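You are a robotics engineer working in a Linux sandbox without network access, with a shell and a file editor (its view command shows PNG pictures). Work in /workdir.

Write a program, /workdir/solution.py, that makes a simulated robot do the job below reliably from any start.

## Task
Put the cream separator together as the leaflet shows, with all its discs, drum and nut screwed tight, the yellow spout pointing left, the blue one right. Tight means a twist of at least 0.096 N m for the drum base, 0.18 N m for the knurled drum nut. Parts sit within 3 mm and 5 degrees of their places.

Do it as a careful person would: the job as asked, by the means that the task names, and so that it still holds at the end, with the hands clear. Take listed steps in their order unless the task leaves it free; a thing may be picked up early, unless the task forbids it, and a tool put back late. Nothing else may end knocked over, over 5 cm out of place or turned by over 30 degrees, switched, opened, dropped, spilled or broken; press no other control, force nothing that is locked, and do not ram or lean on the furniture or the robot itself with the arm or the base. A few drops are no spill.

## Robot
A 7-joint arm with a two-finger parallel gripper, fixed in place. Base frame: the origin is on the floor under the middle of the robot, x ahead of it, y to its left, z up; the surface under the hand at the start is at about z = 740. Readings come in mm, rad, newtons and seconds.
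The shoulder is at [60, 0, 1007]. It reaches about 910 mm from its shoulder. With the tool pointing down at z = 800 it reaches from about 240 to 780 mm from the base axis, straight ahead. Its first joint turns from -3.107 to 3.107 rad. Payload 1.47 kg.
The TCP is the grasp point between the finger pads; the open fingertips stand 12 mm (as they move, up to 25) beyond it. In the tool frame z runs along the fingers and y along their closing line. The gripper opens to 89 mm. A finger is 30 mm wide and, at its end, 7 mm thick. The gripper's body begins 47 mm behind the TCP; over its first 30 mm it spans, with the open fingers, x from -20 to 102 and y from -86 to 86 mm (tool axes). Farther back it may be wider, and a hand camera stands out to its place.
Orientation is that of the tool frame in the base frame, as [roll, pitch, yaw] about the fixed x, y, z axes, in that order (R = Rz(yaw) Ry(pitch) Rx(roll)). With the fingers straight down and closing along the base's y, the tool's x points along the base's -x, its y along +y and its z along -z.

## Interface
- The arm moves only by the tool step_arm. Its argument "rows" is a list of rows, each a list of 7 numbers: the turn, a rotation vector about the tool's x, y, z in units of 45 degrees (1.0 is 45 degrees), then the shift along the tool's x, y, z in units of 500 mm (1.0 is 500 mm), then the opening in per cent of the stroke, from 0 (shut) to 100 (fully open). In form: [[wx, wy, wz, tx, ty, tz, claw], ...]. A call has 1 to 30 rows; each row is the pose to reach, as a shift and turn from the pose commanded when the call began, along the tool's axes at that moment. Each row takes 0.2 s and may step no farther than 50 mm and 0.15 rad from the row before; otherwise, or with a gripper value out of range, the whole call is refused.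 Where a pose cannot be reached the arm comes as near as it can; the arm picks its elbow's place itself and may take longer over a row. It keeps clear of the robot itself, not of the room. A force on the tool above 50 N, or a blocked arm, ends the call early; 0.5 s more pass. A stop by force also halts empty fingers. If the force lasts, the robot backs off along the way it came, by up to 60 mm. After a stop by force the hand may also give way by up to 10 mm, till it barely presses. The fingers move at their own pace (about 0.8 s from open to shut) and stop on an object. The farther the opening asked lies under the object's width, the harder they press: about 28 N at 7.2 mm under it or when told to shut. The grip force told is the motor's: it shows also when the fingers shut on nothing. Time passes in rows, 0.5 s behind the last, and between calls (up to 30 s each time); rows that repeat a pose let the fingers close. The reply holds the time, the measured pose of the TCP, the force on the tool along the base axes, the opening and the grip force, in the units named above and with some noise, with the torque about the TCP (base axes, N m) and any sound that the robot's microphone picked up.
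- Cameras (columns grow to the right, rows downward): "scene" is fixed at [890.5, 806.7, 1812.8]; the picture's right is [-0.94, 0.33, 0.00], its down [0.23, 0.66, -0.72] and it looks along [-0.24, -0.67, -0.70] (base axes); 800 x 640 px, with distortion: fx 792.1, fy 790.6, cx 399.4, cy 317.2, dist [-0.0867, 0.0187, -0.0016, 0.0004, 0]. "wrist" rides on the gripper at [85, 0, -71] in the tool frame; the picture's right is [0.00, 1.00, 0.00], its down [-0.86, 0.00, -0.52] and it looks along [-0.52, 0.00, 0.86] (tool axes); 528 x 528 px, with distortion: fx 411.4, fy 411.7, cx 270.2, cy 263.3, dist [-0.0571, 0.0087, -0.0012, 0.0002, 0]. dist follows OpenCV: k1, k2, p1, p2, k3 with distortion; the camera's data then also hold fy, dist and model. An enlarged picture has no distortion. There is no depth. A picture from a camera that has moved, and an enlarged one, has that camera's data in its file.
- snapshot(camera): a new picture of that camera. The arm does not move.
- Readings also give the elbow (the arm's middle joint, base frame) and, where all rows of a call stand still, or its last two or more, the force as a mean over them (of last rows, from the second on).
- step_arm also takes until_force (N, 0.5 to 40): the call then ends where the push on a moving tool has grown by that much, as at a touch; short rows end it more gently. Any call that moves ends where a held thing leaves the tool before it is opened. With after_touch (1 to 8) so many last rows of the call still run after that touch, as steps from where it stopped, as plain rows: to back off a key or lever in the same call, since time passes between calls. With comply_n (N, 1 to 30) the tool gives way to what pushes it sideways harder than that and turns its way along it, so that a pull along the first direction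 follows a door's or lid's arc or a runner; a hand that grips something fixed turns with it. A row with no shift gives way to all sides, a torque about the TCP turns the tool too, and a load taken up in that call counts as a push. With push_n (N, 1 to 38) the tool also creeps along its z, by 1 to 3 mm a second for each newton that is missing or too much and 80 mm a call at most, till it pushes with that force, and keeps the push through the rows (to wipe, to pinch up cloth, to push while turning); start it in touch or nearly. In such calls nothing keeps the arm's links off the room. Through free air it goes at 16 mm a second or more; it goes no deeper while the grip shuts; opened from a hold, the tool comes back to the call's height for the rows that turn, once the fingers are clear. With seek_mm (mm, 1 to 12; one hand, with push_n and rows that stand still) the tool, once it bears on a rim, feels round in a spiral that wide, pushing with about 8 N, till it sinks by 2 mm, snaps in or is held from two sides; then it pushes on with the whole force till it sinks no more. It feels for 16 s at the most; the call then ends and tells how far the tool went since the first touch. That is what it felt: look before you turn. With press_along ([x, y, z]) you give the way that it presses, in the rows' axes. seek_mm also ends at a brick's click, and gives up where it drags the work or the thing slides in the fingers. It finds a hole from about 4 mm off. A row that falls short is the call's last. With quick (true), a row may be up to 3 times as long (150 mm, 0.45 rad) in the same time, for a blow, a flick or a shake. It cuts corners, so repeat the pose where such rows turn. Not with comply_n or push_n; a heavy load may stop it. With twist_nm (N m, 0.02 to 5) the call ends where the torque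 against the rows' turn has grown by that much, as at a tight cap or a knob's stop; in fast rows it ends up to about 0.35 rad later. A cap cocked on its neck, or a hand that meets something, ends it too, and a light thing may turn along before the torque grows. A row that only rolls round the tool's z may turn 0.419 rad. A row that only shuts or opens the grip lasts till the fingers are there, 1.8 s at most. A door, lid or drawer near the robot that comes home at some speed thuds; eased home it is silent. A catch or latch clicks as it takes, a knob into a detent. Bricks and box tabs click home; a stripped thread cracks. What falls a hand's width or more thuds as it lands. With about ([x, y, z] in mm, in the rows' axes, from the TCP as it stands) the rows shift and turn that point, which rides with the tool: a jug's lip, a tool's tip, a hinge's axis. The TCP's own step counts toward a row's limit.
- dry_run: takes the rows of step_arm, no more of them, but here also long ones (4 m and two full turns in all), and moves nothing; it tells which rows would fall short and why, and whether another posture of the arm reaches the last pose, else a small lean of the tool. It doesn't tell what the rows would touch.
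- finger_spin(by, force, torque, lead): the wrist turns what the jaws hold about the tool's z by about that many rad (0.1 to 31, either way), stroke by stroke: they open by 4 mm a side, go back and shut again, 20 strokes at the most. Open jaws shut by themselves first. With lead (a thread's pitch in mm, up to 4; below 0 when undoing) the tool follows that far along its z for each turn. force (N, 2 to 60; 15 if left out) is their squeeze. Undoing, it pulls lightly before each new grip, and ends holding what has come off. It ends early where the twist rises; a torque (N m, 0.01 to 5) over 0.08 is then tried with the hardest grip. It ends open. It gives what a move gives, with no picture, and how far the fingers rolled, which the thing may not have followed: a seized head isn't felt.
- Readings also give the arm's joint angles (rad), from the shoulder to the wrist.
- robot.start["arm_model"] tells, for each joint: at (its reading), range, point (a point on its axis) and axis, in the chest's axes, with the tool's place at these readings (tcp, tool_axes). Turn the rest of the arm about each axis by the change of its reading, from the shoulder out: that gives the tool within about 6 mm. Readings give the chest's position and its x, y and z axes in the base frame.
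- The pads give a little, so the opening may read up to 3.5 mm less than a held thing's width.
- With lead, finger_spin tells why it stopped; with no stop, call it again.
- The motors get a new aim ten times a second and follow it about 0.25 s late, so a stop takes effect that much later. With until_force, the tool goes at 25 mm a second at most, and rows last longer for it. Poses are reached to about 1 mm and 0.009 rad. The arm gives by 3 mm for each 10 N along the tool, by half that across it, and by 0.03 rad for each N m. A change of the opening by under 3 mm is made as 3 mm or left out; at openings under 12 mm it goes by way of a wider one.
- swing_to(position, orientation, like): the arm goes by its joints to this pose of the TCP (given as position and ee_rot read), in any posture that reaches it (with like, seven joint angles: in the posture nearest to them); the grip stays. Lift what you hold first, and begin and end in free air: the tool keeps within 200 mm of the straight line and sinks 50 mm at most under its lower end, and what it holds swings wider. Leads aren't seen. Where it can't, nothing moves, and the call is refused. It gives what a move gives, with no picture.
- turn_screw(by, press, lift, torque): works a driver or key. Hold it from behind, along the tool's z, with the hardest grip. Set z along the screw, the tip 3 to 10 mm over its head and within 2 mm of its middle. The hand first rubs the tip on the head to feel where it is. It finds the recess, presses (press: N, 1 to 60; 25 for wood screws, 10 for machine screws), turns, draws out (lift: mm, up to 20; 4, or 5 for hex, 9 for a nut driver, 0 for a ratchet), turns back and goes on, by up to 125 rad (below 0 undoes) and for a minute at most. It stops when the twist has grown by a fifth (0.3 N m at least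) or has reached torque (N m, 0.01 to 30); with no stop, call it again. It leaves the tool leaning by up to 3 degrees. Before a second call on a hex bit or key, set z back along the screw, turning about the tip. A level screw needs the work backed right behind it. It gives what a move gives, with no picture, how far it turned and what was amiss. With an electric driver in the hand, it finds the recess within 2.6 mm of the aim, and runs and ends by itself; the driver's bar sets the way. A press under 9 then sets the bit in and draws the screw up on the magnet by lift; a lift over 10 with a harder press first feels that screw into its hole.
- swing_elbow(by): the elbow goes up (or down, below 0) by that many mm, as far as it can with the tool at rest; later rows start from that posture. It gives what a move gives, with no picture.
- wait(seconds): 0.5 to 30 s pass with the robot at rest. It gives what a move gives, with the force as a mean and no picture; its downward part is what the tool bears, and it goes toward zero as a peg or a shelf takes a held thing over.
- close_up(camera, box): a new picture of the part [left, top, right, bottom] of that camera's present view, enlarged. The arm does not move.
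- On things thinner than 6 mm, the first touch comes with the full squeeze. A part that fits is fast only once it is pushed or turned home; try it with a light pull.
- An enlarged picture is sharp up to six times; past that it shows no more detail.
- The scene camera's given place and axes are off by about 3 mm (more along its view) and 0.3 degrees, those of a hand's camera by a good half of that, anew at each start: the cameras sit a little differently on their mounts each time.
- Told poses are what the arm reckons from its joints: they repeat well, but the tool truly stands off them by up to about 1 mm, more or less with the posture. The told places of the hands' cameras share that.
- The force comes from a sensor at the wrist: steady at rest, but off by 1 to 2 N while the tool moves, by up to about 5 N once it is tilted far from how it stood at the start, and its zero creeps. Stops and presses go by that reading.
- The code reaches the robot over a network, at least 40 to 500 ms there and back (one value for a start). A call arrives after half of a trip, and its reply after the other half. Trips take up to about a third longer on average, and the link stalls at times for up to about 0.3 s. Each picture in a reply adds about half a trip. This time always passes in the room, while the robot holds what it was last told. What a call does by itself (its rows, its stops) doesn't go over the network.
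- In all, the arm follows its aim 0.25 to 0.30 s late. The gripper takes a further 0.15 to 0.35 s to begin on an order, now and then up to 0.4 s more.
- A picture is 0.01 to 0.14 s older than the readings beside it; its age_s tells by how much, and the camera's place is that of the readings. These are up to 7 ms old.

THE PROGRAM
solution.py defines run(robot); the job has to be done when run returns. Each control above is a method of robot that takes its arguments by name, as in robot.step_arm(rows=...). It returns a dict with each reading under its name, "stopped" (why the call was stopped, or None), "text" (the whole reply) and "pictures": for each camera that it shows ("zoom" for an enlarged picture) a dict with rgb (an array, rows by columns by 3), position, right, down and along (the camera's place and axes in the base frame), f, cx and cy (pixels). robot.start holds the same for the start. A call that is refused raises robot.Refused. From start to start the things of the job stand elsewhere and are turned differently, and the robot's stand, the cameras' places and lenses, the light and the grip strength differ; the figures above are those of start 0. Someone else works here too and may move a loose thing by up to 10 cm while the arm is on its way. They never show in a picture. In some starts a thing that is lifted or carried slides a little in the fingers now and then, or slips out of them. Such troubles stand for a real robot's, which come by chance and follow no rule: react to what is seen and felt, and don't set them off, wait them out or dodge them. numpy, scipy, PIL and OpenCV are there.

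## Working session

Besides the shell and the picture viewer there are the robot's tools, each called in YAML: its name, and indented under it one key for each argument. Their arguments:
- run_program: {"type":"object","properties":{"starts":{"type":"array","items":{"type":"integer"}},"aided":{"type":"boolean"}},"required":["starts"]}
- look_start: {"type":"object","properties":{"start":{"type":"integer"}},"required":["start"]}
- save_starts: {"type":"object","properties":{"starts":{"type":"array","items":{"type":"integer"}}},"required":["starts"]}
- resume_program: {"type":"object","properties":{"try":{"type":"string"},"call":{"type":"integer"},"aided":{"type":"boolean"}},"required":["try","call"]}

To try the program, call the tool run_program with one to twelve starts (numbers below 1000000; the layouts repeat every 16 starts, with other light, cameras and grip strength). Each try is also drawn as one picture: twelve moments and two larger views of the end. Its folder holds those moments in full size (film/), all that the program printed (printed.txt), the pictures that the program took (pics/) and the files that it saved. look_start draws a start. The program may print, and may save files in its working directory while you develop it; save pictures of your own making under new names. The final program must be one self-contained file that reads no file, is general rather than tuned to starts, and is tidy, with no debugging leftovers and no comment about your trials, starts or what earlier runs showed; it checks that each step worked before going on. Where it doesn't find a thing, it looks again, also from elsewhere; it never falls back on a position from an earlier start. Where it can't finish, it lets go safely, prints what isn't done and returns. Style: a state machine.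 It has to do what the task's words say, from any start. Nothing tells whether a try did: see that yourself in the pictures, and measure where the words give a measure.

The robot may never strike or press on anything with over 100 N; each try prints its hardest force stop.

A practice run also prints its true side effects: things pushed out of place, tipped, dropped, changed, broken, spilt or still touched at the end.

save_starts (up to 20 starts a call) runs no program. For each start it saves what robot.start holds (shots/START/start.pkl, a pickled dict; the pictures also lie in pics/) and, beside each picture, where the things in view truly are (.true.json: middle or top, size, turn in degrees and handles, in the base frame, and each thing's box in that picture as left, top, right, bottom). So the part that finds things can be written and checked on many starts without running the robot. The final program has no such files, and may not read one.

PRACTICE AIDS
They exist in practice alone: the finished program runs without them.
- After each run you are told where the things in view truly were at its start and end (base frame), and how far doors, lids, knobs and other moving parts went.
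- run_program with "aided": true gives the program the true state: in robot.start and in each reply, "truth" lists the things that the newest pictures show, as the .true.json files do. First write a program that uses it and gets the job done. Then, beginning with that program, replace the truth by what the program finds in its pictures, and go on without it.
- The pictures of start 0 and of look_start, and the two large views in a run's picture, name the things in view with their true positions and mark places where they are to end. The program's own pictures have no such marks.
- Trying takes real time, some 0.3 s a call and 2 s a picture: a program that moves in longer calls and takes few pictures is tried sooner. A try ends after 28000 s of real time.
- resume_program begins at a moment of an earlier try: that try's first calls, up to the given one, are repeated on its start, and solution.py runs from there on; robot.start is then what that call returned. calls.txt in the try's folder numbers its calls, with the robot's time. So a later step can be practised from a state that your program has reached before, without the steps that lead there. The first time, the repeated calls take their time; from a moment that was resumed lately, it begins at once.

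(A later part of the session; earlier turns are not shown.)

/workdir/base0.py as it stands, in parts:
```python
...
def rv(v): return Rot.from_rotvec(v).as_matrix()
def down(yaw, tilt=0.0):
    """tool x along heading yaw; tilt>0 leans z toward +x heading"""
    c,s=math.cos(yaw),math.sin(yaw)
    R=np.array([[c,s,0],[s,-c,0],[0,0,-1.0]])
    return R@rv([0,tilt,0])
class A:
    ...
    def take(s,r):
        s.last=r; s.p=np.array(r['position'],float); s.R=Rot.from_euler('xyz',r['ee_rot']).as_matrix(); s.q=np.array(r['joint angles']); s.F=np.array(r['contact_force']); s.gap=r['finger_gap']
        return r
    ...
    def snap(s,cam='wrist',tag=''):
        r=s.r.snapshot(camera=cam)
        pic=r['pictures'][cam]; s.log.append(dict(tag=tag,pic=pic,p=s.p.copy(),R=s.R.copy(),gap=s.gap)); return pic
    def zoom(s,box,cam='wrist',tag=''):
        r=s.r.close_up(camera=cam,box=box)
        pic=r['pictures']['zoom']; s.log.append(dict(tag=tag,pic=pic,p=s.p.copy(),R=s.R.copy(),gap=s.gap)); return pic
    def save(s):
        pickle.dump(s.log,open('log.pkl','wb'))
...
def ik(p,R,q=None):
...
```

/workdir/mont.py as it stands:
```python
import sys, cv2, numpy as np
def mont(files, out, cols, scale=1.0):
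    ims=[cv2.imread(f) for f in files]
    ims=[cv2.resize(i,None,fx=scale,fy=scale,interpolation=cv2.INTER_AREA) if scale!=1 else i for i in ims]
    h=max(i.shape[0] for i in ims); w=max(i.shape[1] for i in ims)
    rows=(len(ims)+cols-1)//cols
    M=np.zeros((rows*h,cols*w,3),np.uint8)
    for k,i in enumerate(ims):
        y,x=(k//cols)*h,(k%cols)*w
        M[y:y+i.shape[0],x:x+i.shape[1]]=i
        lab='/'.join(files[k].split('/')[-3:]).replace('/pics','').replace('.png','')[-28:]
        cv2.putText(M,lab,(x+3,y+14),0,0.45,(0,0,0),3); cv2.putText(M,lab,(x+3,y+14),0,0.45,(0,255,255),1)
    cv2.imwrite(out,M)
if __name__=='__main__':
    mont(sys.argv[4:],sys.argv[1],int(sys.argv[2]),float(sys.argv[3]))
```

```bash
cd /workdir
cat > base1.py <<'EOF'
def tip(g): return -30+math.sqrt(55**2-(g/2-9)**2)
class B(A):
    def __init__(s,robot):
        A.__init__(s,robot); s.cp=s.p.copy(); s.cR=s.R.copy(); s.g=s.gap/0.89; s.out=open('out.txt','w')
    def show(s,tag=''):
        r=s.last
        extra={k:v for k,v in r.items() if k not in ('stopped','text','clock','position','ee_rot','contact_force','ft_torque','finger_gap','finger_force','joint angles','elbow',"joints allow a turn about the tool's z of",'chest position','chest axes','pictures','truth','arm_model')}
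        print(tag,'t',r['clock'],'p',s.p,'rot',r['ee_rot'],'F',s.F,'T',r['ft_torque'],'gap',s.gap,r['finger_force'],r['stopped'] or '',extra or '',file=s.out,flush=True)
    def sync(s): s.cp=s.p.copy(); s.cR=s.R.copy()
    def wait(s,t=1.0): s.take(s.r.wait(seconds=t))
    def go(s,p=None,R=None,g=None,step=40,hold=0,**kw):
        R=s.cR if R is None else R; p=s.cp if p is None else np.array(p,float)
        if g is not None: s.g=min(100,g/0.89)
        d=s.cR.T@(p-s.cp); w=Rot.from_matrix(s.cR.T@R).as_rotvec()
        n=min(30-hold,max(1,int(np.ceil(max(np.linalg.norm(d)/step,np.linalg.norm(w)/0.14)))))
        rows=[[*(w*k/n/(np.pi/4)),*(d*k/n/500),min(100,s.g)] for k in range(1,n+1)]
        rows+= [rows[-1]]*hold
        s.take(s.r.step_arm(rows=[[float(x) for x in r] for r in rows],**kw))
        if s.last['stopped'] or 'push_n' in kw or 'comply_n' in kw: s.sync()
        else: s.cp=p.copy(); s.cR=R.copy()
    def exact(s,p,R=None,g=None):
        R=s.cR if R is None else R
        s.go(p,R,g); s.wait(1.0); s.sync(); s.go(p,R,hold=2)
    def rel(s,dz,**kw): s.go(s.cp+[0,0,dz],**kw)
    def swing(s,p,R,like=None):
        A.swing(s,p,R,ik(p,R) if like is None else like); s.wait(0.5); s.sync()
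    def spin(s,**kw):
        s.take(s.r.finger_spin(**kw)); s.sync(); s.g=min(100,s.gap/0.89)
    def szoom(s,X,w,tag=''):
        pic=s.r.start['pictures'].get('scene') or s.snap('scene')
        Y=np.array([pic['right'],pic['down'],pic['along']])@(np.array(X)-pic['position']); u,v=Y[:2]/Y[2]*pic['f']+[pic['cx'],pic['cy']]; h=w/2/Y[2]*pic['f']
        s.zoom([max(0,u-h*1.25),max(0,v-h),min(799,u+h*1.25),min(639,v+h)],'scene',tag)
EOF
cat > e3.py <<'EOF'
def run(robot):
    a=B(robot)
    a.swing([430,150,950],down(0.4))
    for g in (89,62,30,0):
        a.exact([410,180,740+tip(g)+6],g=g); a.show('over')
        a.rel(-12,until_force=3,step=1); a.show('touch %d %.1f'%(g,a.p[2]-tip(a.gap)))
        a.rel(10)
    a.rel(100)
    for (x,y),h,under,tilt in (((429,278),0.5,30,0),((386,379),4,30,0),((286,365),12,30,0),((286,237),0.5,2,0),((520,472),0.5,30,0.4)):
        R=down(math.atan2(y,x-60),tilt); w=61.6-h*1.4
        p=np.array([x,y,740+h])-R[:,2]*tip(w)+ (R[:,0]*(15-5) if tilt else 0)+[0,0,5*math.sin(tilt)]
        a.go(p+[0,0,80],R,g=74); a.exact(p+[0,0,10]); a.go(p,until_force=4,step=3); a.show('at %s'%h)
        a.go(g=w-under); a.wait(0.5); a.show('shut')
        a.rel(40,step=10); a.wait(0.5); a.show('lift'); a.snap()
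        a.rel(40); a.rel(-40); a.wait(2); a.show('shake')
        a.rel(-39,step=10); a.go(g=74); a.rel(80)
    a.save()
EOF
cat base0.py base1.py e3.py > solution.py
```

```text
(no output)
```

run_program:
  starts: [5]

```text
start 5: the program ran to its end; ended at 151 s after 103 calls; force stops 1, the hardest at 63 N; side effects: none; picture: runs/006_start5/film.png
truly, at the start (base frame, mm): rubber ring middle [298.0, -161.0, 748.0], turned -104.0 degrees; disc cone middle [339.0, -1.0, 773.0], turned 112.0 degrees; separator disc middle [286.0, 237.0, 752.0], turned -96.0 degrees; separator disc middle [286.0, 365.0, 752.0], turned 80.0 degrees; separator disc middle [353.0, 508.0, 752.0], turned 173.0 degrees; separator disc middle [429.0, 278.0, 752.0], turned -115.0 degrees; separator disc middle [386.0, 379.0, 752.0], turned -131.0 degrees; separator disc middle [520.0, 472.0, 752.0], turned -125.0 degrees; separator disc middle [542.0, 251.0, 752.0], turned 123.0 degrees; brass disc middle [533.0, 361.0, 758.0], turned -104.0 degrees; drum cover middle [501.0, 142.0, 778.0], turned -92.0 degrees; milk spout middle [483.0, -239.0, 764.0], turned -79.0 degrees; cream spout middle [650.0, -235.0, 760.0], turned -89.0 degrees; float chamber middle [419.0, -453.0, 767.0], turned -179.0 degrees; float middle [298.0, -374.0, 754.0], turned 174.0 degrees; separator bowl middle [746.0, 253.0, 791.0], turned 65.0 degrees
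truly, at the end (base frame, mm): rubber ring middle [298.0, -161.0, 748.0], turned -104.0 degrees; disc cone middle [339.0, -1.0, 773.0], turned 112.0 degrees; separator disc middle [286.0, 236.0, 752.0], turned -96.0 degrees; separator disc middle [289.0, 369.0, 752.0], turned 81.0 degrees; separator disc middle [353.0, 508.0, 752.0], turned 173.0 degrees; separator disc middle [433.0, 279.0, 752.0], turned -107.0 degrees; separator disc middle [389.0, 381.0, 752.0], turned -131.0 degrees; separator disc middle [532.0, 483.0, 752.0], turned -126.0 degrees; separator disc middle [542.0, 251.0, 752.0], turned 123.0 degrees; brass disc middle [533.0, 361.0, 758.0], turned -104.0 degrees; drum cover middle [501.0, 142.0, 778.0], turned -92.0 degrees; milk spout middle [483.0, -239.0, 764.0], turned -79.0 degrees; cream spout middle [650.0, -235.0, 760.0], turned -89.0 degrees; float chamber middle [419.0, -453.0, 767.0], turned -179.0 degrees; separator bowl middle [746.0, 253.0, 791.0], turned 65.0 degrees; milk tap middle [548.0, -455.0, 805.0], turned -90.0 degrees
```

```bash
cd /workdir; d=$(ls -d runs/* | tail -1); cat $d/out.txt; python3 mont.py v/a.png 3 0.7 $(ls $d/pics/*wrist.png | tail -n +2)
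```

```text
over t 9.4 p [410.2 180.  758.2] rot [-3.14, 0.0, 0.401] F [-0.2 -0.1 -0.4] T [0.03, -0.03, -0.02] gap 89.0 0.0  {'mean force': [-0.2, -0.16, -0.24]}
touch 89 740.9 t 11.5 p [410.6 180.2 752.9] rot [3.137, -0.004, 0.402] F [ 0.6 -0.1  0.6] T [0.07, 0.1, -0.01] gap 89.0 0.1 stopped in row 7: the force on the tool changed by as much as was asked; the commanded pose now lies on the row's line, as far along as the tool got {'stopped in row 7': "the force on the tool changed by as much as was asked; the commanded pose now lies on the row's line, as far along as the tool got"}
over t 16.7 p [410.1 179.9 766.9] rot [3.137, -0.004, 0.402] F [ 0.1 -0.3  0.1] T [0.06, 0.01, -0.02] gap 62.1 0.0  {'mean force': [0.09, -0.36, 0.29]}
touch 62 740.9 t 19.4 p [410.1 179.5 761.3] rot [3.137, -0.004, 0.402] F [ 0.4 -0.5  1.1] T [0.04, 0.09, -0.01] gap 62.1 0.0 stopped in row 9: the force on the tool changed by as much as was asked; the commanded pose now lies on the row's line, as far along as the tool got {'stopped in row 9': "the force on the tool changed by as much as was asked; the commanded pose now lies on the row's line, as far along as the tool got"}
over t 24.6 p [410.1 179.5 770.1] rot [3.137, -0.004, 0.402] F [ 0.2 -0.3  0.1] T [0.06, 0.02, -0.01] gap 30.1 0.0  {'mean force': [0.15, -0.25, 0.06]}
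touch 30 740.8 t 26.6 p [410.3 179.8 765.5] rot [3.137, -0.004, 0.402] F [-0.2 -0.4  0.6] T [0.05, 0.02, -0.01] gap 30.1 0.1 stopped in row 7: the force on the tool changed by as much as was asked; the commanded pose now lies on the row's line, as far along as the tool got {'stopped in row 7': "the force on the tool changed by as much as was asked; the commanded pose now lies on the row's line, as far along as the tool got"}
over t 31.8 p [409.6 180.3 770. ] rot [3.137, -0.004, 0.402] F [ 0.4 -0.4  0.1] T [0.07, 0.06, -0.02] gap 0.0 22.7  {'mean force': [0.25, -0.39, 0.13]}
touch 0 740.5 t 34.0 p [409.8 180.7 764.8] rot [3.137, -0.004, 0.402] F [-0.1  0.   0.1] T [0.03, 0.0, -0.01] gap 0.0 22.4 stopped in row 8: the force on the tool changed by as much as was asked; the commanded pose now lies on the row's line, as far along as the tool got {'stopped in row 8': "the force on the tool changed by as much as was asked; the commanded pose now lies on the row's line, as far along as the tool got"}
at 0.5 t 42.8 p [429.4 278.6 760.7] rot [-3.14, 0.0, 0.645] F [ 0.1 -0.4  0.2] T [0.08, 0.01, 0.0] gap 73.6 0.0  
shut t 46.0 p [432.2 280.5 770.3] rot [-3.141, -0.01, 0.644] F [-1.  -1.5 15.4] T [0.04, 0.09, -0.07] gap 49.3 28.5  {'mean force': [-1.12, -1.55, 15.36]}
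lift t 48.5 p [429.1 277.9 800.8] rot [3.14, 0.0, 0.646] F [ 0.4 -0.2  0.3] T [0.06, 0.05, -0.02] gap 30.7 0.1  {'mean force': [0.44, -0.34, 0.28]}
shake t 53.0 p [429.3 277.5 801.4] rot [3.14, 0.0, 0.646] F [ 0.2 -0.1  0.2] T [0.04, 0.03, -0.02] gap 30.7 0.0  {'mean force': [0.2, -0.22, 0.1]}
at 4 t 66.5 p [386.6 379.5 765.7] rot [-3.136, 0.002, 0.855] F [ 0.2 -0.4  0.5] T [0.07, 0.03, -0.02] gap 73.9 0.0  
shut t 69.0 p [388.7 381.9 776. ] rot [-3.136, -0.007, 0.855] F [-2.8 -3.8 16.7] T [-0.03, 0.09, -0.01] gap 43.2 28.3  {'mean force': [-2.87, -3.83, 16.69]}
lift t 71.6 p [385.9 378.6 804.7] rot [-3.136, -0.004, 0.854] F [ 0.  -0.4 -0.1] T [0.07, -0.01, 0.0] gap 25.9 0.1  {'mean force': [-0.01, -0.39, 0.07]}
shake t 76.1 p [386.2 378.7 804.9] rot [-3.136, -0.004, 0.854] F [ 0.3 -0.4  0.3] T [0.07, 0.05, 0.0] gap 25.9 0.0  {'mean force': [0.3, -0.43, 0.28]}
at 12 t 91.6 p [285.9 365.  775.6] rot [-3.142, 0.002, 1.014] F [ 0.  -0.2 -0.3] T [0.04, 0.0, -0.01] gap 73.9 0.1  
shut t 94.7 p [286.8 366.9 782.5] rot [3.14, -0.004, 1.017] F [-1.2 -3.6 14.6] T [0.0, 0.07, 0.0] gap 34.9 27.6  {'mean force': [-1.27, -3.67, 14.49]}
lift t 96.9 p [285.8 365.5 800.3] rot [3.141, 0.002, 1.017] F [0.2 0.  0. ] T [0.02, 0.03, 0.0] gap 14.7 0.1  {'mean force': [0.25, 0.01, -0.17]}
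shake t 101.5 p [285.8 365.4 800.9] rot [3.142, 0.002, 1.018] F [-0.1 -0.4 -0.1] T [0.07, -0.01, -0.02] gap 14.7 0.1  {'mean force': [-0.04, -0.34, -0.08]}
at 0.5 t 113.1 p [285.6 237.2 761.4] rot [3.14, -0.003, 0.81] F [-0.3 -0.2 -0.2] T [0.04, -0.05, -0.01] gap 73.6 0.1  {'stops so far': '1, the hardest at 63 N'}
shut t 115.5 p [285.8 237.4 761.8] rot [3.142, -0.003, 0.81] F [-0.1  0.6  1.9] T [0.06, -0.01, -0.01] gap 58.9 1.8  {'mean force': [-0.27, 0.5, 1.8], 'stops so far': '1, the hardest at 63 N'}
lift t 118.1 p [285.4 237.1 800.9] rot [3.14, -0.003, 0.81] F [ 0.2 -0.1 -0.4] T [0.03, 0.04, -0.01] gap 58.2 0.1  {'mean force': [0.33, -0.23, -0.4], 'stops so far': '1, the hardest at 63 N'}
shake t 122.8 p [285.7 237.1 800.7] rot [3.14, -0.003, 0.81] F [ 0.2 -0.6  0. ] T [0.11, 0.03, 0.0] gap 58.2 0.1  {'mean force': [0.08, -0.48, 0.05], 'stops so far': '1, the hardest at 63 N'}
at 0.5 t 134.9 p [521.5 472.9 765.7] rot [3.136, -0.405, 0.801] F [ 0.2 -0.7 -0.4] T [0.12, -0.01, 0.04] gap 73.6 0.0  {'stops so far': '1, the hardest at 63 N'}
shut t 138.1 p [523.7 476.3 779.2] rot [3.136, -0.419, 0.805] F [-1.9 -2.9 14.7] T [0.06, 0.07, 0.1] gap 41.6 26.4  {'mean force': [-1.86, -3.02, 14.68], 'stops so far': '1, the hardest at 63 N'}
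lift t 140.5 p [520.6 473.1 802.5] rot [3.137, -0.405, 0.801] F [-0.1 -0.9 -0.2] T [0.14, -0.05, 0.04] gap 31.4 0.1  {'mean force': [0.06, -0.89, -0.2], 'stops so far': '1, the hardest at 63 N'}
shake t 145.2 p [520.6 472.7 803. ] rot [3.137, -0.405, 0.801] F [-0.3 -0.6 -0.5] T [0.13, -0.09, 0.02] gap 31.4 0.0  {'mean force': [-0.2, -0.59, -0.64], 'stops so far': '1, the hardest at 63 N'}
```

View /workdir/v/a.png

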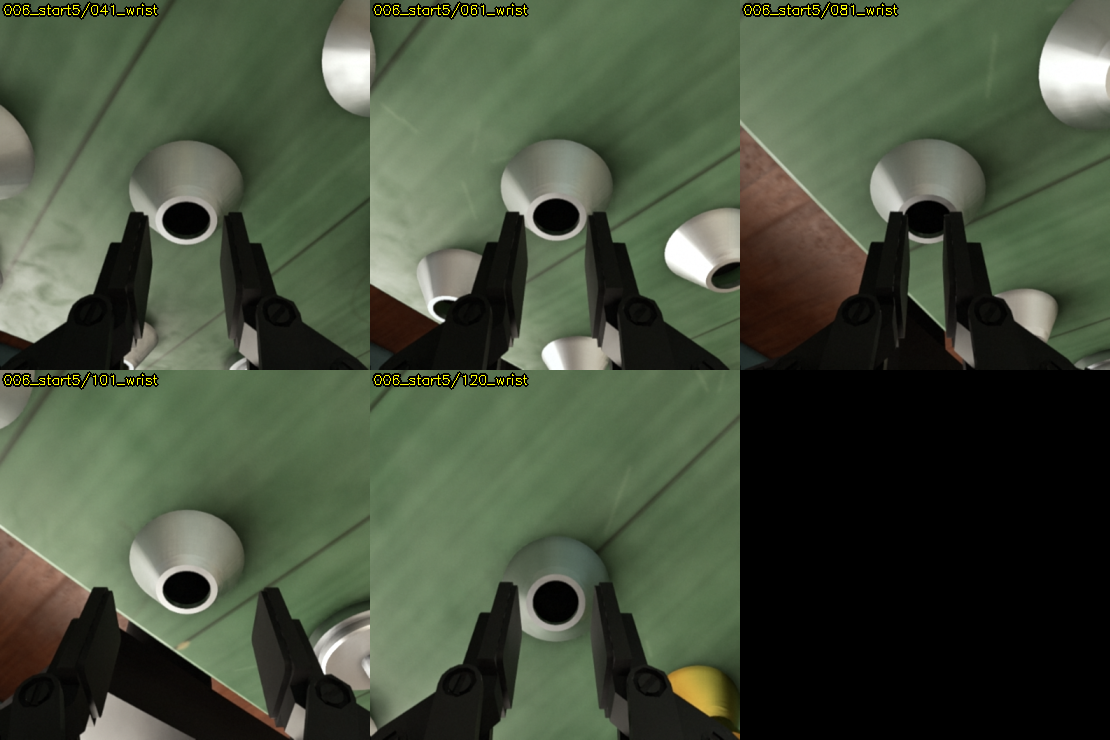

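```bash
cd /workdir
cat > e4.py <<'EOF'
def run(robot):
    a=B(robot)
    a.swing([430,150,950],down(0.4))
    a.go(g=30); a.zoom([170,280,290,400]); a.zoom([270,280,470,480]); a.szoom(a.p,70)
    for (x,y),press,w,tilt in (((429,278),10,57,0),((386,379),25,57,0),((286,365),25,45,0),((286,237),10,57,0.6),((353,508),25,54,0.6)):
        R=down(math.atan2(y,x-60),tilt)
        p=np.array([x,y,740.9])-R[:,2]*tip(61)+ (R[:,0]*15 if tilt else 0)
        a.go(p+[0,0,80],R,g=68); a.exact(p+[0,0,5]); a.go(p-[0,0,25],until_force=press,step=1); a.wait(0.5); a.show('at %s'%press)
        for g in (63,60,w):
            a.go(g=g); a.wait(0.5); a.show('shut %s'%g)
        a.snap()
        a.rel(40,step=4); a.wait(0.5); a.show('lift'); a.snap()
        a.rel(-40,step=10,until_force=3); a.go(g=74); a.rel(80)
    a.save()
EOF
sed -i "s/if k not in ('stopped','text'/if not k.startswith('stop') and k not in ('mean force','stopped','text'/; s/r\['stopped'\] or ''/(r['stopped'] or '')[:60]/" base1.py
cat base0.py base1.py e4.py > solution.py
```

```text
(no output)
```

run_program:
  starts: [5]

```text
start 5: the program ran to its end; ended at 145 s after 101 calls; force stops 0; side effects: none; picture: runs/007_start5/film.png
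truly, at the start (base frame, mm): rubber ring middle [298.0, -161.0, 748.0], turned -104.0 degrees; disc cone middle [339.0, -1.0, 773.0], turned 112.0 degrees; separator disc middle [286.0, 237.0, 752.0], turned -96.0 degrees; separator disc middle [286.0, 365.0, 752.0], turned 80.0 degrees; separator disc middle [353.0, 508.0, 752.0], turned 173.0 degrees; separator disc middle [429.0, 278.0, 752.0], turned -115.0 degrees; separator disc middle [386.0, 379.0, 752.0], turned -131.0 degrees; separator disc middle [520.0, 472.0, 752.0], turned -125.0 degrees; separator disc middle [542.0, 251.0, 752.0], turned 123.0 degrees; brass disc middle [533.0, 361.0, 758.0], turned -104.0 degrees; drum cover middle [501.0, 142.0, 778.0], turned -92.0 degrees; milk spout middle [483.0, -239.0, 764.0], turned -79.0 degrees; cream spout middle [650.0, -235.0, 760.0], turned -89.0 degrees; float chamber middle [419.0, -453.0, 767.0], turned -179.0 degrees; float middle [298.0, -374.0, 754.0], turned 174.0 degrees; separator bowl middle [746.0, 253.0, 791.0], turned 65.0 degrees
truly, at the end (base frame, mm): rubber ring middle [298.0, -161.0, 748.0], turned -104.0 degrees; disc cone middle [339.0, -1.0, 773.0], turned 112.0 degrees; separator disc middle [286.0, 237.0, 752.0], turned -97.0 degrees; separator disc middle [286.0, 363.0, 752.0], turned 80.0 degrees; separator disc middle [354.0, 508.0, 752.0], turned 167.0 degrees; separator disc middle [431.0, 278.0, 752.0], turned -109.0 degrees; separator disc middle [385.0, 377.0, 752.0], turned -131.0 degrees; separator disc middle [520.0, 472.0, 752.0], turned -125.0 degrees; brass disc middle [533.0, 361.0, 758.0], turned -104.0 degrees; drum cover middle [501.0, 142.0, 778.0], turned -92.0 degrees; milk spout middle [483.0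, -239.0, 764.0], turned -79.0 degrees; cream spout middle [650.0, -235.0, 760.0], turned -89.0 degrees; float chamber middle [419.0, -453.0, 767.0], turned -179.0 degrees; float middle [298.0, -374.0, 754.0], turned 174.0 degrees; separator bowl middle [746.0, 253.0, 791.0], turned 65.0 degrees; milk tap middle [548.0, -455.0, 805.0], turned -90.0 degrees
```

```bash
cd /workdir; d=$(ls -d runs/* | tail -1); cat $d/out.txt; python3 mont.py v/a.png 5 0.5 $(ls $d/pics/*wrist.png | tail -n +2); python3 mont.py v/b.png 3 0.7 $(ls $d/pics/*zoom.png)
```

```text
at 10 t 17.1 p [430.2 277.9 759.8] rot [3.142, -0.004, 0.646] F [1.1 0.5 2.2] T [0.05, 0.01, -0.02] gap 67.8 0.2  
shut 63 t 20.3 p [429.5 278.2 760.9] rot [3.141, 0.002, 0.644] F [-0.1 -0.5  0.6] T [0.05, 0.02, -0.02] gap 63.4 0.0  
shut 60 t 23.0 p [429.9 278.3 761.4] rot [-3.14, -0.002, 0.646] F [0.7 1.2 2.4] T [-0.02, 0.0, 0.01] gap 60.2 0.4  
shut 57 t 26.7 p [428.4 278.5 762.1] rot [3.142, 0.0, 0.653] F [-0.8  0.   1.9] T [0.0, -0.11, -0.01] gap 58.2 2.7  
lift t 30.6 p [429.4 277.4 800.8] rot [3.14, 0.002, 0.649] F [ 0.  -0.1  0.1] T [0.01, 0.0, -0.02] gap 57.3 0.1  
at 25 t 47.6 p [387.  379.3 760. ] rot [-3.142, 0.002, 0.857] F [0.2 0.8 2.7] T [0.02, 0.07, 0.01] gap 67.2 0.1  
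shut 63 t 50.3 p [387.3 379.8 760.6] rot [-3.142, 0.0, 0.857] F [-0.8 -1.7  7.9] T [0.11, 0.06, 0.0] gap 63.4 1.6  
shut 60 t 53.3 p [387.6 379.7 762.2] rot [-3.142, 0.0, 0.857] F [ 0.2 -0.4  8.2] T [0.03, 0.06, -0.02] gap 59.2 11.0  
shut 57 t 55.5 p [387.5 379.6 762.2] rot [-3.141, -0.005, 0.857] F [-0.3 -0.8  9.2] T [0.06, 0.06, 0.0] gap 59.2 16.0  
lift t 58.2 p [386.1 379.6 774.7] rot [3.141, 0.0, 0.855] F [-0.1 -0.4  0.1] T [0.07, -0.02, -0.02] gap 57.3 0.2  
at 25 t 72.8 p [286.  365.4 760.1] rot [3.142, -0.002, 1.025] F [ 0.1 -0.1  0.2] T [0.04, 0.02, -0.02] gap 67.5 0.1  
shut 63 t 75.2 p [287.  364.9 761.1] rot [3.141, -0.002, 1.016] F [ 1.2 -0.3  2.7] T [0.03, 0.01, -0.02] gap 62.7 0.1  
shut 60 t 77.8 p [286.6 365.1 762. ] rot [3.14, -0.002, 1.016] F [-0.2 -1.2  5.6] T [0.05, -0.02, 0.0] gap 59.5 5.3  
shut 45 t 80.2 p [286.9 365.7 766. ] rot [3.14, -0.002, 1.016] F [-0.7 -3.6 14. ] T [-0.05, 0.14, -0.02] gap 54.7 22.6  
lift t 83.3 p [286.2 364.8 785.2] rot [3.14, 0.004, 1.018] F [ 0.4 -0.3  0.3] T [0.07, 0.06, -0.03] gap 45.1 0.1  
at 10 t 99.4 p [285.9 237.1 764.8] rot [-3.141, -0.602, 0.806] F [-0.6 -1.8  2.5] T [0.16, -0.07, 0.07] gap 67.8 0.4  
shut 63 t 102.3 p [285.7 237.3 765.6] rot [-3.141, -0.602, 0.806] F [-0.9 -1.6  4.1] T [0.15, -0.06, 0.06] gap 62.4 2.1  
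shut 60 t 104.7 p [285.8 237.3 766.3] rot [3.142, -0.602, 0.808] F [-1.2 -2.4  7. ] T [0.16, -0.04, 0.07] gap 58.9 4.3  
shut 57 t 107.1 p [285.7 237.3 766.4] rot [3.142, -0.602, 0.808] F [-1.3 -2.9  8.5] T [0.15, -0.05, 0.07] gap 58.2 14.3  
lift t 109.8 p [286.2 237.6 784.1] rot [-3.14, -0.601, 0.808] F [-0.3 -1.1 -0.5] T [0.18, -0.12, 0.04] gap 56.3 0.1  
at 25 t 128.0 p [354.9 509.7 764.8] rot [-3.14, -0.604, 1.05] F [ 1.3 -0.4  2.9] T [0.15, -0.12, 0.07] gap 68.5 0.6  
shut 63 t 131.2 p [353.5 510.3 765.7] rot [-3.138, -0.607, 1.051] F [ 0.2 -0.6  4.8] T [0.12, -0.05, 0.14] gap 63.4 0.1  
shut 60 t 134.1 p [354.  508.8 766.3] rot [-3.14, -0.607, 1.053] F [ 0.1 -2.9  6.6] T [0.12, -0.03, 0.08] gap 60.2 1.6  
shut 54 t 137.3 p [353.6 509.9 768.6] rot [-3.142, -0.611, 1.054] F [-0.4 -2.7  9. ] T [0.11, -0.04, 0.1] gap 57.0 16.0  
lift t 140.2 p [354.2 509.5 786.4] rot [-3.136, -0.602, 1.047] F [ 0.4 -1.1 -0.2] T [0.17, -0.01, 0.1] gap 54.1 0.0  
```

View /workdir/v/a.png

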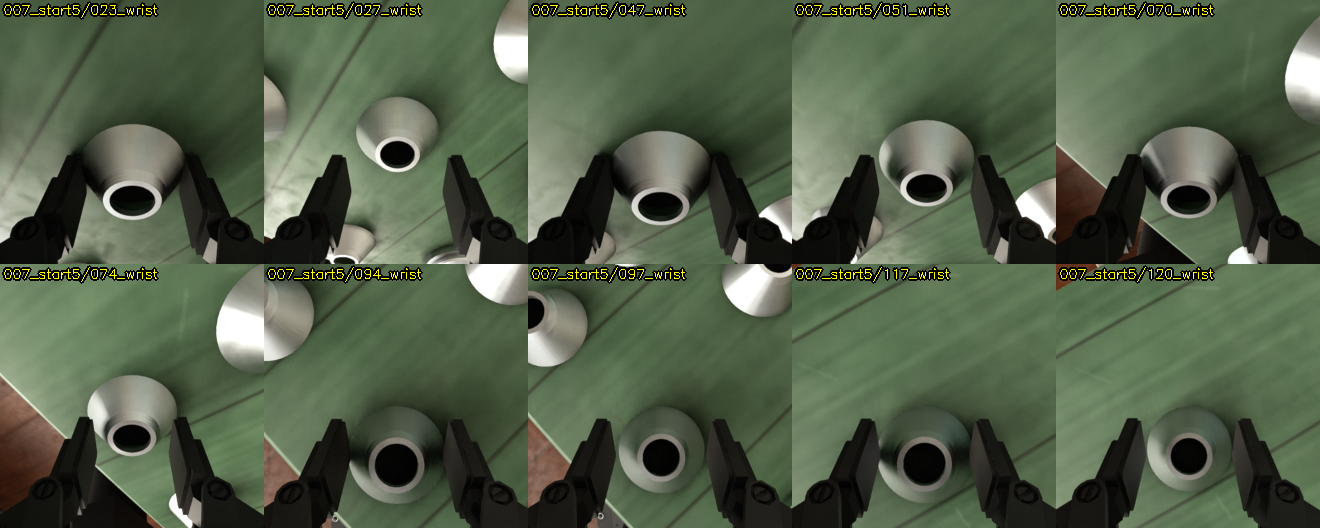

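View /workdir/v/b.png

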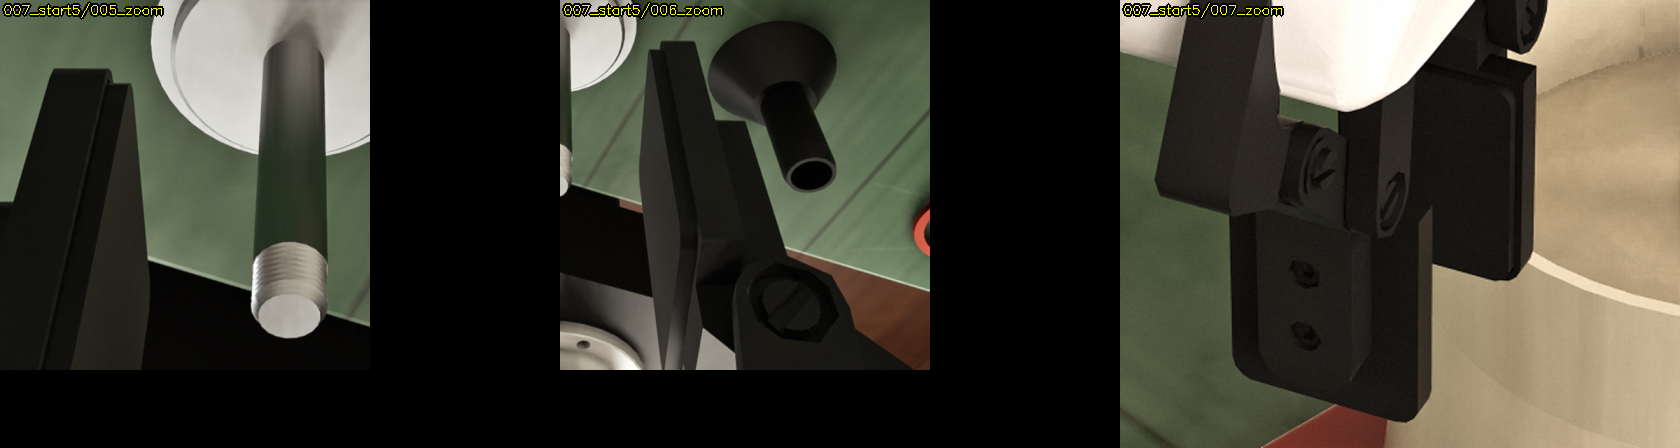

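```bash
cd /workdir
cat > e5.py <<'EOF'
def run(robot):
    a=B(robot)
    a.swing([430,150,950],down(0.4))
    def where(x,y):
        r=robot.snapshot(camera='wrist')
        t=[t for t in r['truth'] if 'disc' in t['name']]
        t=min(t,key=lambda t:np.hypot(t['centre'][0]-x,t['centre'][1]-y)); print('truth',t['centre'],t['tilt'],file=a.out); return t['centre'][:2]
    def corner(P,R,g): return np.array(P)-R[:,2]*(tip(g)+0.9)+R[:,0]*15
    # internal
    for (x,y),d in (((429,278),2.5),((386,379),4)):
        R=down(math.atan2(y,x-60),0.785)
        p=corner([x,y,763.4-d],R,7)
        a.go(p+[0,0,80],R,g=0); a.exact(p+[0,0,10]); a.go(p,step=2,hold=2); a.show('I at %s'%d)
        a.go(g=13); a.wait(0.5); a.show('open')
        a.rel(20,step=4); a.wait(0.5); a.show('lift'); where(x,y)
        a.rel(-19,step=10,until_force=3); a.go(g=0); a.rel(80)
    # wall
    for (x,y),d,roll in (((353,508),4,0),((520,472),7,0),((542,251),3.5,0.61),((286,365),6,0.61)):
        R0=down(math.atan2(y,x-60)+(0 if x>300 else 0.5),0); R=R0@rv([-roll,0,0])@rv([0,0.785,0])
        ey=R0[:,1]; n=R[:,1]; g=(R0@rv([-roll,0,0]))[:,2]
        if roll and n[2]<0: ey=-ey; n=-n
        P=np.array([x,y,763.4])+ey*14.5+g*d-n*(2.5 if roll else 1.0)
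        op=13 if roll else 14+d*0.7
        p=corner(P,R,8)
        a.go(p+[0,0,80],R,g=op); a.exact(p-g*12); a.go(p,step=2,hold=2); a.show('W at %s %s'%(d,roll)); a.snap()
        a.go(g=0); a.wait(0.5); a.show('shut')
        a.rel(20,step=4); a.wait(0.5); a.show('lift'); where(x,y)
        a.rel(-19,step=10,until_force=3); a.go(g=op); a.go(a.cp-g*12); a.rel(80)
    # edge
    x,y=286,237
    R=down(1.57,0.785); p=corner([x,y,763.4-5],R,0)
    a.go([x,y,900],R,g=0); a.exact(p+[0,0,10]); a.go(p,step=2,hold=2); a.show('E peg')
    a.go(p+[-36,30,0],step=5,hold=2); a.show('dragged'); a.rel(60); x,y=where(250,267)
    roll=0.63
    R=down(1.57,0)@rv([-roll,0,0]); print(R,file=a.out)
    if R[0,2]<0: R=down(1.57,0)@rv([roll,0,0])
    mid=np.array([x-8.15,y,740.5+11.7]); p=mid-R[:,2]*(tip(50)-9)
    a.go(p+[0,0,80],R,g=64); a.exact(p-R[:,2]*20); a.go(p,step=3,until_force=3); a.show('E at'); a.snap()
    a.go(g=40); a.wait(0.5); a.show('shut'); a.snap()
    a.rel(30,step=4); a.wait(0.5); a.show('lift'); where(x,y); a.szoom(a.p,150)
    a.go(a.cp+[80,0,60]); a.go(a.cp+[-80,0,0]); a.wait(10); a.show('shake'); where(x,y)
    a.save()
EOF
cat base0.py base1.py e5.py > solution.py
```

```text
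(no output)
```

run_program:
  starts: [5]
  aided: true

```text
start 5: the program ran to its end; ended at 156 s after 113 calls; force stops 0; side effects: none; picture: runs/008_start5/film.png
truly, at the start (base frame, mm): rubber ring middle [298.0, -161.0, 748.0], turned -104.0 degrees; disc cone middle [339.0, -1.0, 773.0], turned 112.0 degrees; separator disc middle [286.0, 237.0, 752.0], turned -96.0 degrees; separator disc middle [286.0, 365.0, 752.0], turned 80.0 degrees; separator disc middle [353.0, 508.0, 752.0], turned 173.0 degrees; separator disc middle [429.0, 278.0, 752.0], turned -115.0 degrees; separator disc middle [386.0, 379.0, 752.0], turned -131.0 degrees; separator disc middle [520.0, 472.0, 752.0], turned -125.0 degrees; separator disc middle [542.0, 251.0, 752.0], turned 123.0 degrees; brass disc middle [533.0, 361.0, 758.0], turned -104.0 degrees; drum cover middle [501.0, 142.0, 778.0], turned -92.0 degrees; milk spout middle [483.0, -239.0, 764.0], turned -79.0 degrees; cream spout middle [650.0, -235.0, 760.0], turned -89.0 degrees; float chamber middle [419.0, -453.0, 767.0], turned -179.0 degrees; float middle [298.0, -374.0, 754.0], turned 174.0 degrees; separator bowl middle [746.0, 253.0, 791.0], turned 65.0 degrees
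truly, at the end (base frame, mm): disc cone middle [339.0, -1.0, 773.0], turned 112.0 degrees; separator disc middle [254.0, 263.0, 752.0], turned -98.0 degrees; separator disc middle [293.0, 365.0, 752.0], turned 78.0 degrees; separator disc middle [356.0, 506.0, 752.0], turned 171.0 degrees; separator disc middle [429.0, 277.0, 752.0], turned -114.0 degrees; separator disc middle [386.0, 377.0, 752.0], turned -131.0 degrees; separator disc middle [523.0, 468.0, 752.0], turned -129.0 degrees; separator disc middle [544.0, 248.0, 752.0], turned 123.0 degrees; brass disc middle [533.0, 361.0, 758.0], turned -104.0 degrees; drum cover middle [501.0, 142.0, 778.0], turned -92.0 degrees; milk spout middle [483.0, -239.0, 764.0], turned -79.0 degrees; cream spout middle [650.0, -235.0, 760.0], turned -89.0 degrees; float chamber middle [419.0, -453.0, 767.0], turned -179.0 degrees; separator bowl middle [746.0, 253.0, 791.0], turned 65.0 degrees; milk tap middle [548.0, -455.0, 805.0], turned -90.0 degrees; drum base middle [327.0, 109.0, 790.0], turned -93.0 degrees
```

```bash
cd /workdir; d=$(ls -d runs/* | tail -1); cat $d/out.txt | sed 's/rot \[[^]]*\]//'; python3 mont.py v/a.png 6 0.5 $(ls $d/pics/*{wrist,zoom}.png | tail -n +2)
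```

```text
I at 2.5 t 12.6 p [423.1 274.  789.6]  F [ 0.1 -1.  -0.1] T [0.16, -0.06, 0.1] gap 0.0 21.6  
open t 15.0 p [423.1 273.9 789.8]  F [-0.3 -1.3  0.5] T [0.2, -0.06, 0.11] gap 12.5 0.0  
lift t 17.8 p [423.  273.6 809.5]  F [ 0.2 -1.5 -0.1] T [0.21, -0.04, 0.15] gap 12.5 0.0  
truth [429.0, 277.0, 772.0] 0
I at 4 t 29.8 p [381.4 373.5 788. ]  F [-0.3 -1.3 -0.4] T [0.19, -0.13, 0.09] gap 0.0 21.8  
open t 32.2 p [381.9 373.7 787.7]  F [-0.3 -1.  -0.6] T [0.17, -0.13, 0.08] gap 12.5 0.0  
lift t 35.0 p [381.6 373.1 807.6]  F [-0.1 -0.9 -0.4] T [0.15, -0.1, 0.09] gap 12.5 0.1  
truth [386.0, 377.0, 772.0] 0
W at 4 0 t 47.4 p [361.5 494.5 788.8]  F [-0.2 -1.3  0.3] T [0.13, -0.09, 0.09] gap 16.6 0.1  
shut t 50.2 p [361.2 495.  789.6]  F [ 0.5 -0.2  2.7] T [0.13, -0.1, 0.12] gap 2.9 24.8  
lift t 52.7 p [360.9 494.3 807.2]  F [-0.2 -0.6 -0.1] T [0.09, -0.11, 0.06] gap 0.0 23.2  
truth [355.0, 506.0, 752.0] 0
W at 7 0 t 66.0 p [524.9 457.6 785.2]  F [-0.1 -1.  -0.2] T [0.16, -0.09, 0.1] gap 19.8 0.1  
shut t 68.5 p [526.6 458.1 789. ]  F [ 0.6 -1.4  4. ] T [0.08, -0.19, 0.06] gap 4.5 25.8  
lift t 71.3 p [524.7 457.4 804.9]  F [ 0.2 -1.2 -0.2] T [0.16, -0.04, 0.12] gap 3.5 25.1  
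truth [519.0, 472.0, 773.0] 17
W at 3.5 0.61 t 84.7 p [533.9 251.3 786.8]  F [-1.8 -0.2  8. ] T [0.33, 0.05, 0.14] gap 12.5 0.0  
shut t 87.2 p [533.8 249.5 782.8]  F [ 0.7 -1.8  0.2] T [0.25, 0.07, 0.17] gap 0.0 20.5  
lift t 90.0 p [534.2 249.5 802.5]  F [ 0.8 -1.6 -0.5] T [0.24, -0.01, 0.14] gap 0.0 20.3  
truth [545.0, 244.0, 752.0] 0
W at 6 0.61 t 103.8 p [283.3 358.7 786.7]  F [-5.2 -1.7 14.5] T [0.22, 0.08, 0.16] gap 12.2 0.0  
shut t 106.3 p [285.1 357.9 782.5]  F [-0.8 -0.9  4.5] T [0.18, -0.09, 0.12] gap 0.0 22.1  
lift t 109.1 p [284.9 357.3 799.9]  F [-0.1 -1.2  0. ] T [0.13, -0.11, 0.11] gap 0.0 21.4  
truth [297.0, 364.0, 752.0] 0
E peg t 122.6 p [286.5 229.6 786.4]  F [ 0.  -0.7 -0.3] T [0.11, -0.1, 0.08] gap 0.0 22.6  
dragged t 125.7 p [249.7 259.2 786.8]  F [ 0.  -0.1 -0.1] T [0.02, -0.1, 0.07] gap 0.0 23.4  
truth [254.0, 263.0, 752.0] 0
[[ 0.    0.81  0.59]
 [ 1.   -0.   -0.  ]
 [ 0.    0.59 -0.81]]
E at t 135.8 p [231.2 266.3 812.2]  F [ 0.5 -1.3 -0.2] T [0.22, 0.04, 0.09] gap 63.7 0.0  {'out of reach, approached as far as the arm can': "row 2 (row 2: the arm would meet the robot's body; short by 5.0 mm and 0.0 rad)"}
shut t 138.4 p [231.2 266.3 812.2]  F [ 0.6 -1.4 -0.3] T [0.24, 0.05, 0.1] gap 39.7 0.1  
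lift t 141.9 p [234.3 262.2 841.6]  F [ 0.4 -1.2  0. ] T [0.21, 0.03, 0.08] gap 39.7 0.0  
truth [254.0, 263.0, 752.0] 0
shake t 155.6 p [241.7 253.9 900.2]  F [ 0.2 -1.2 -0.3] T [0.2, -0.01, 0.07] gap 39.7 0.1  
truth [254.0, 263.0, 752.0] 0
```

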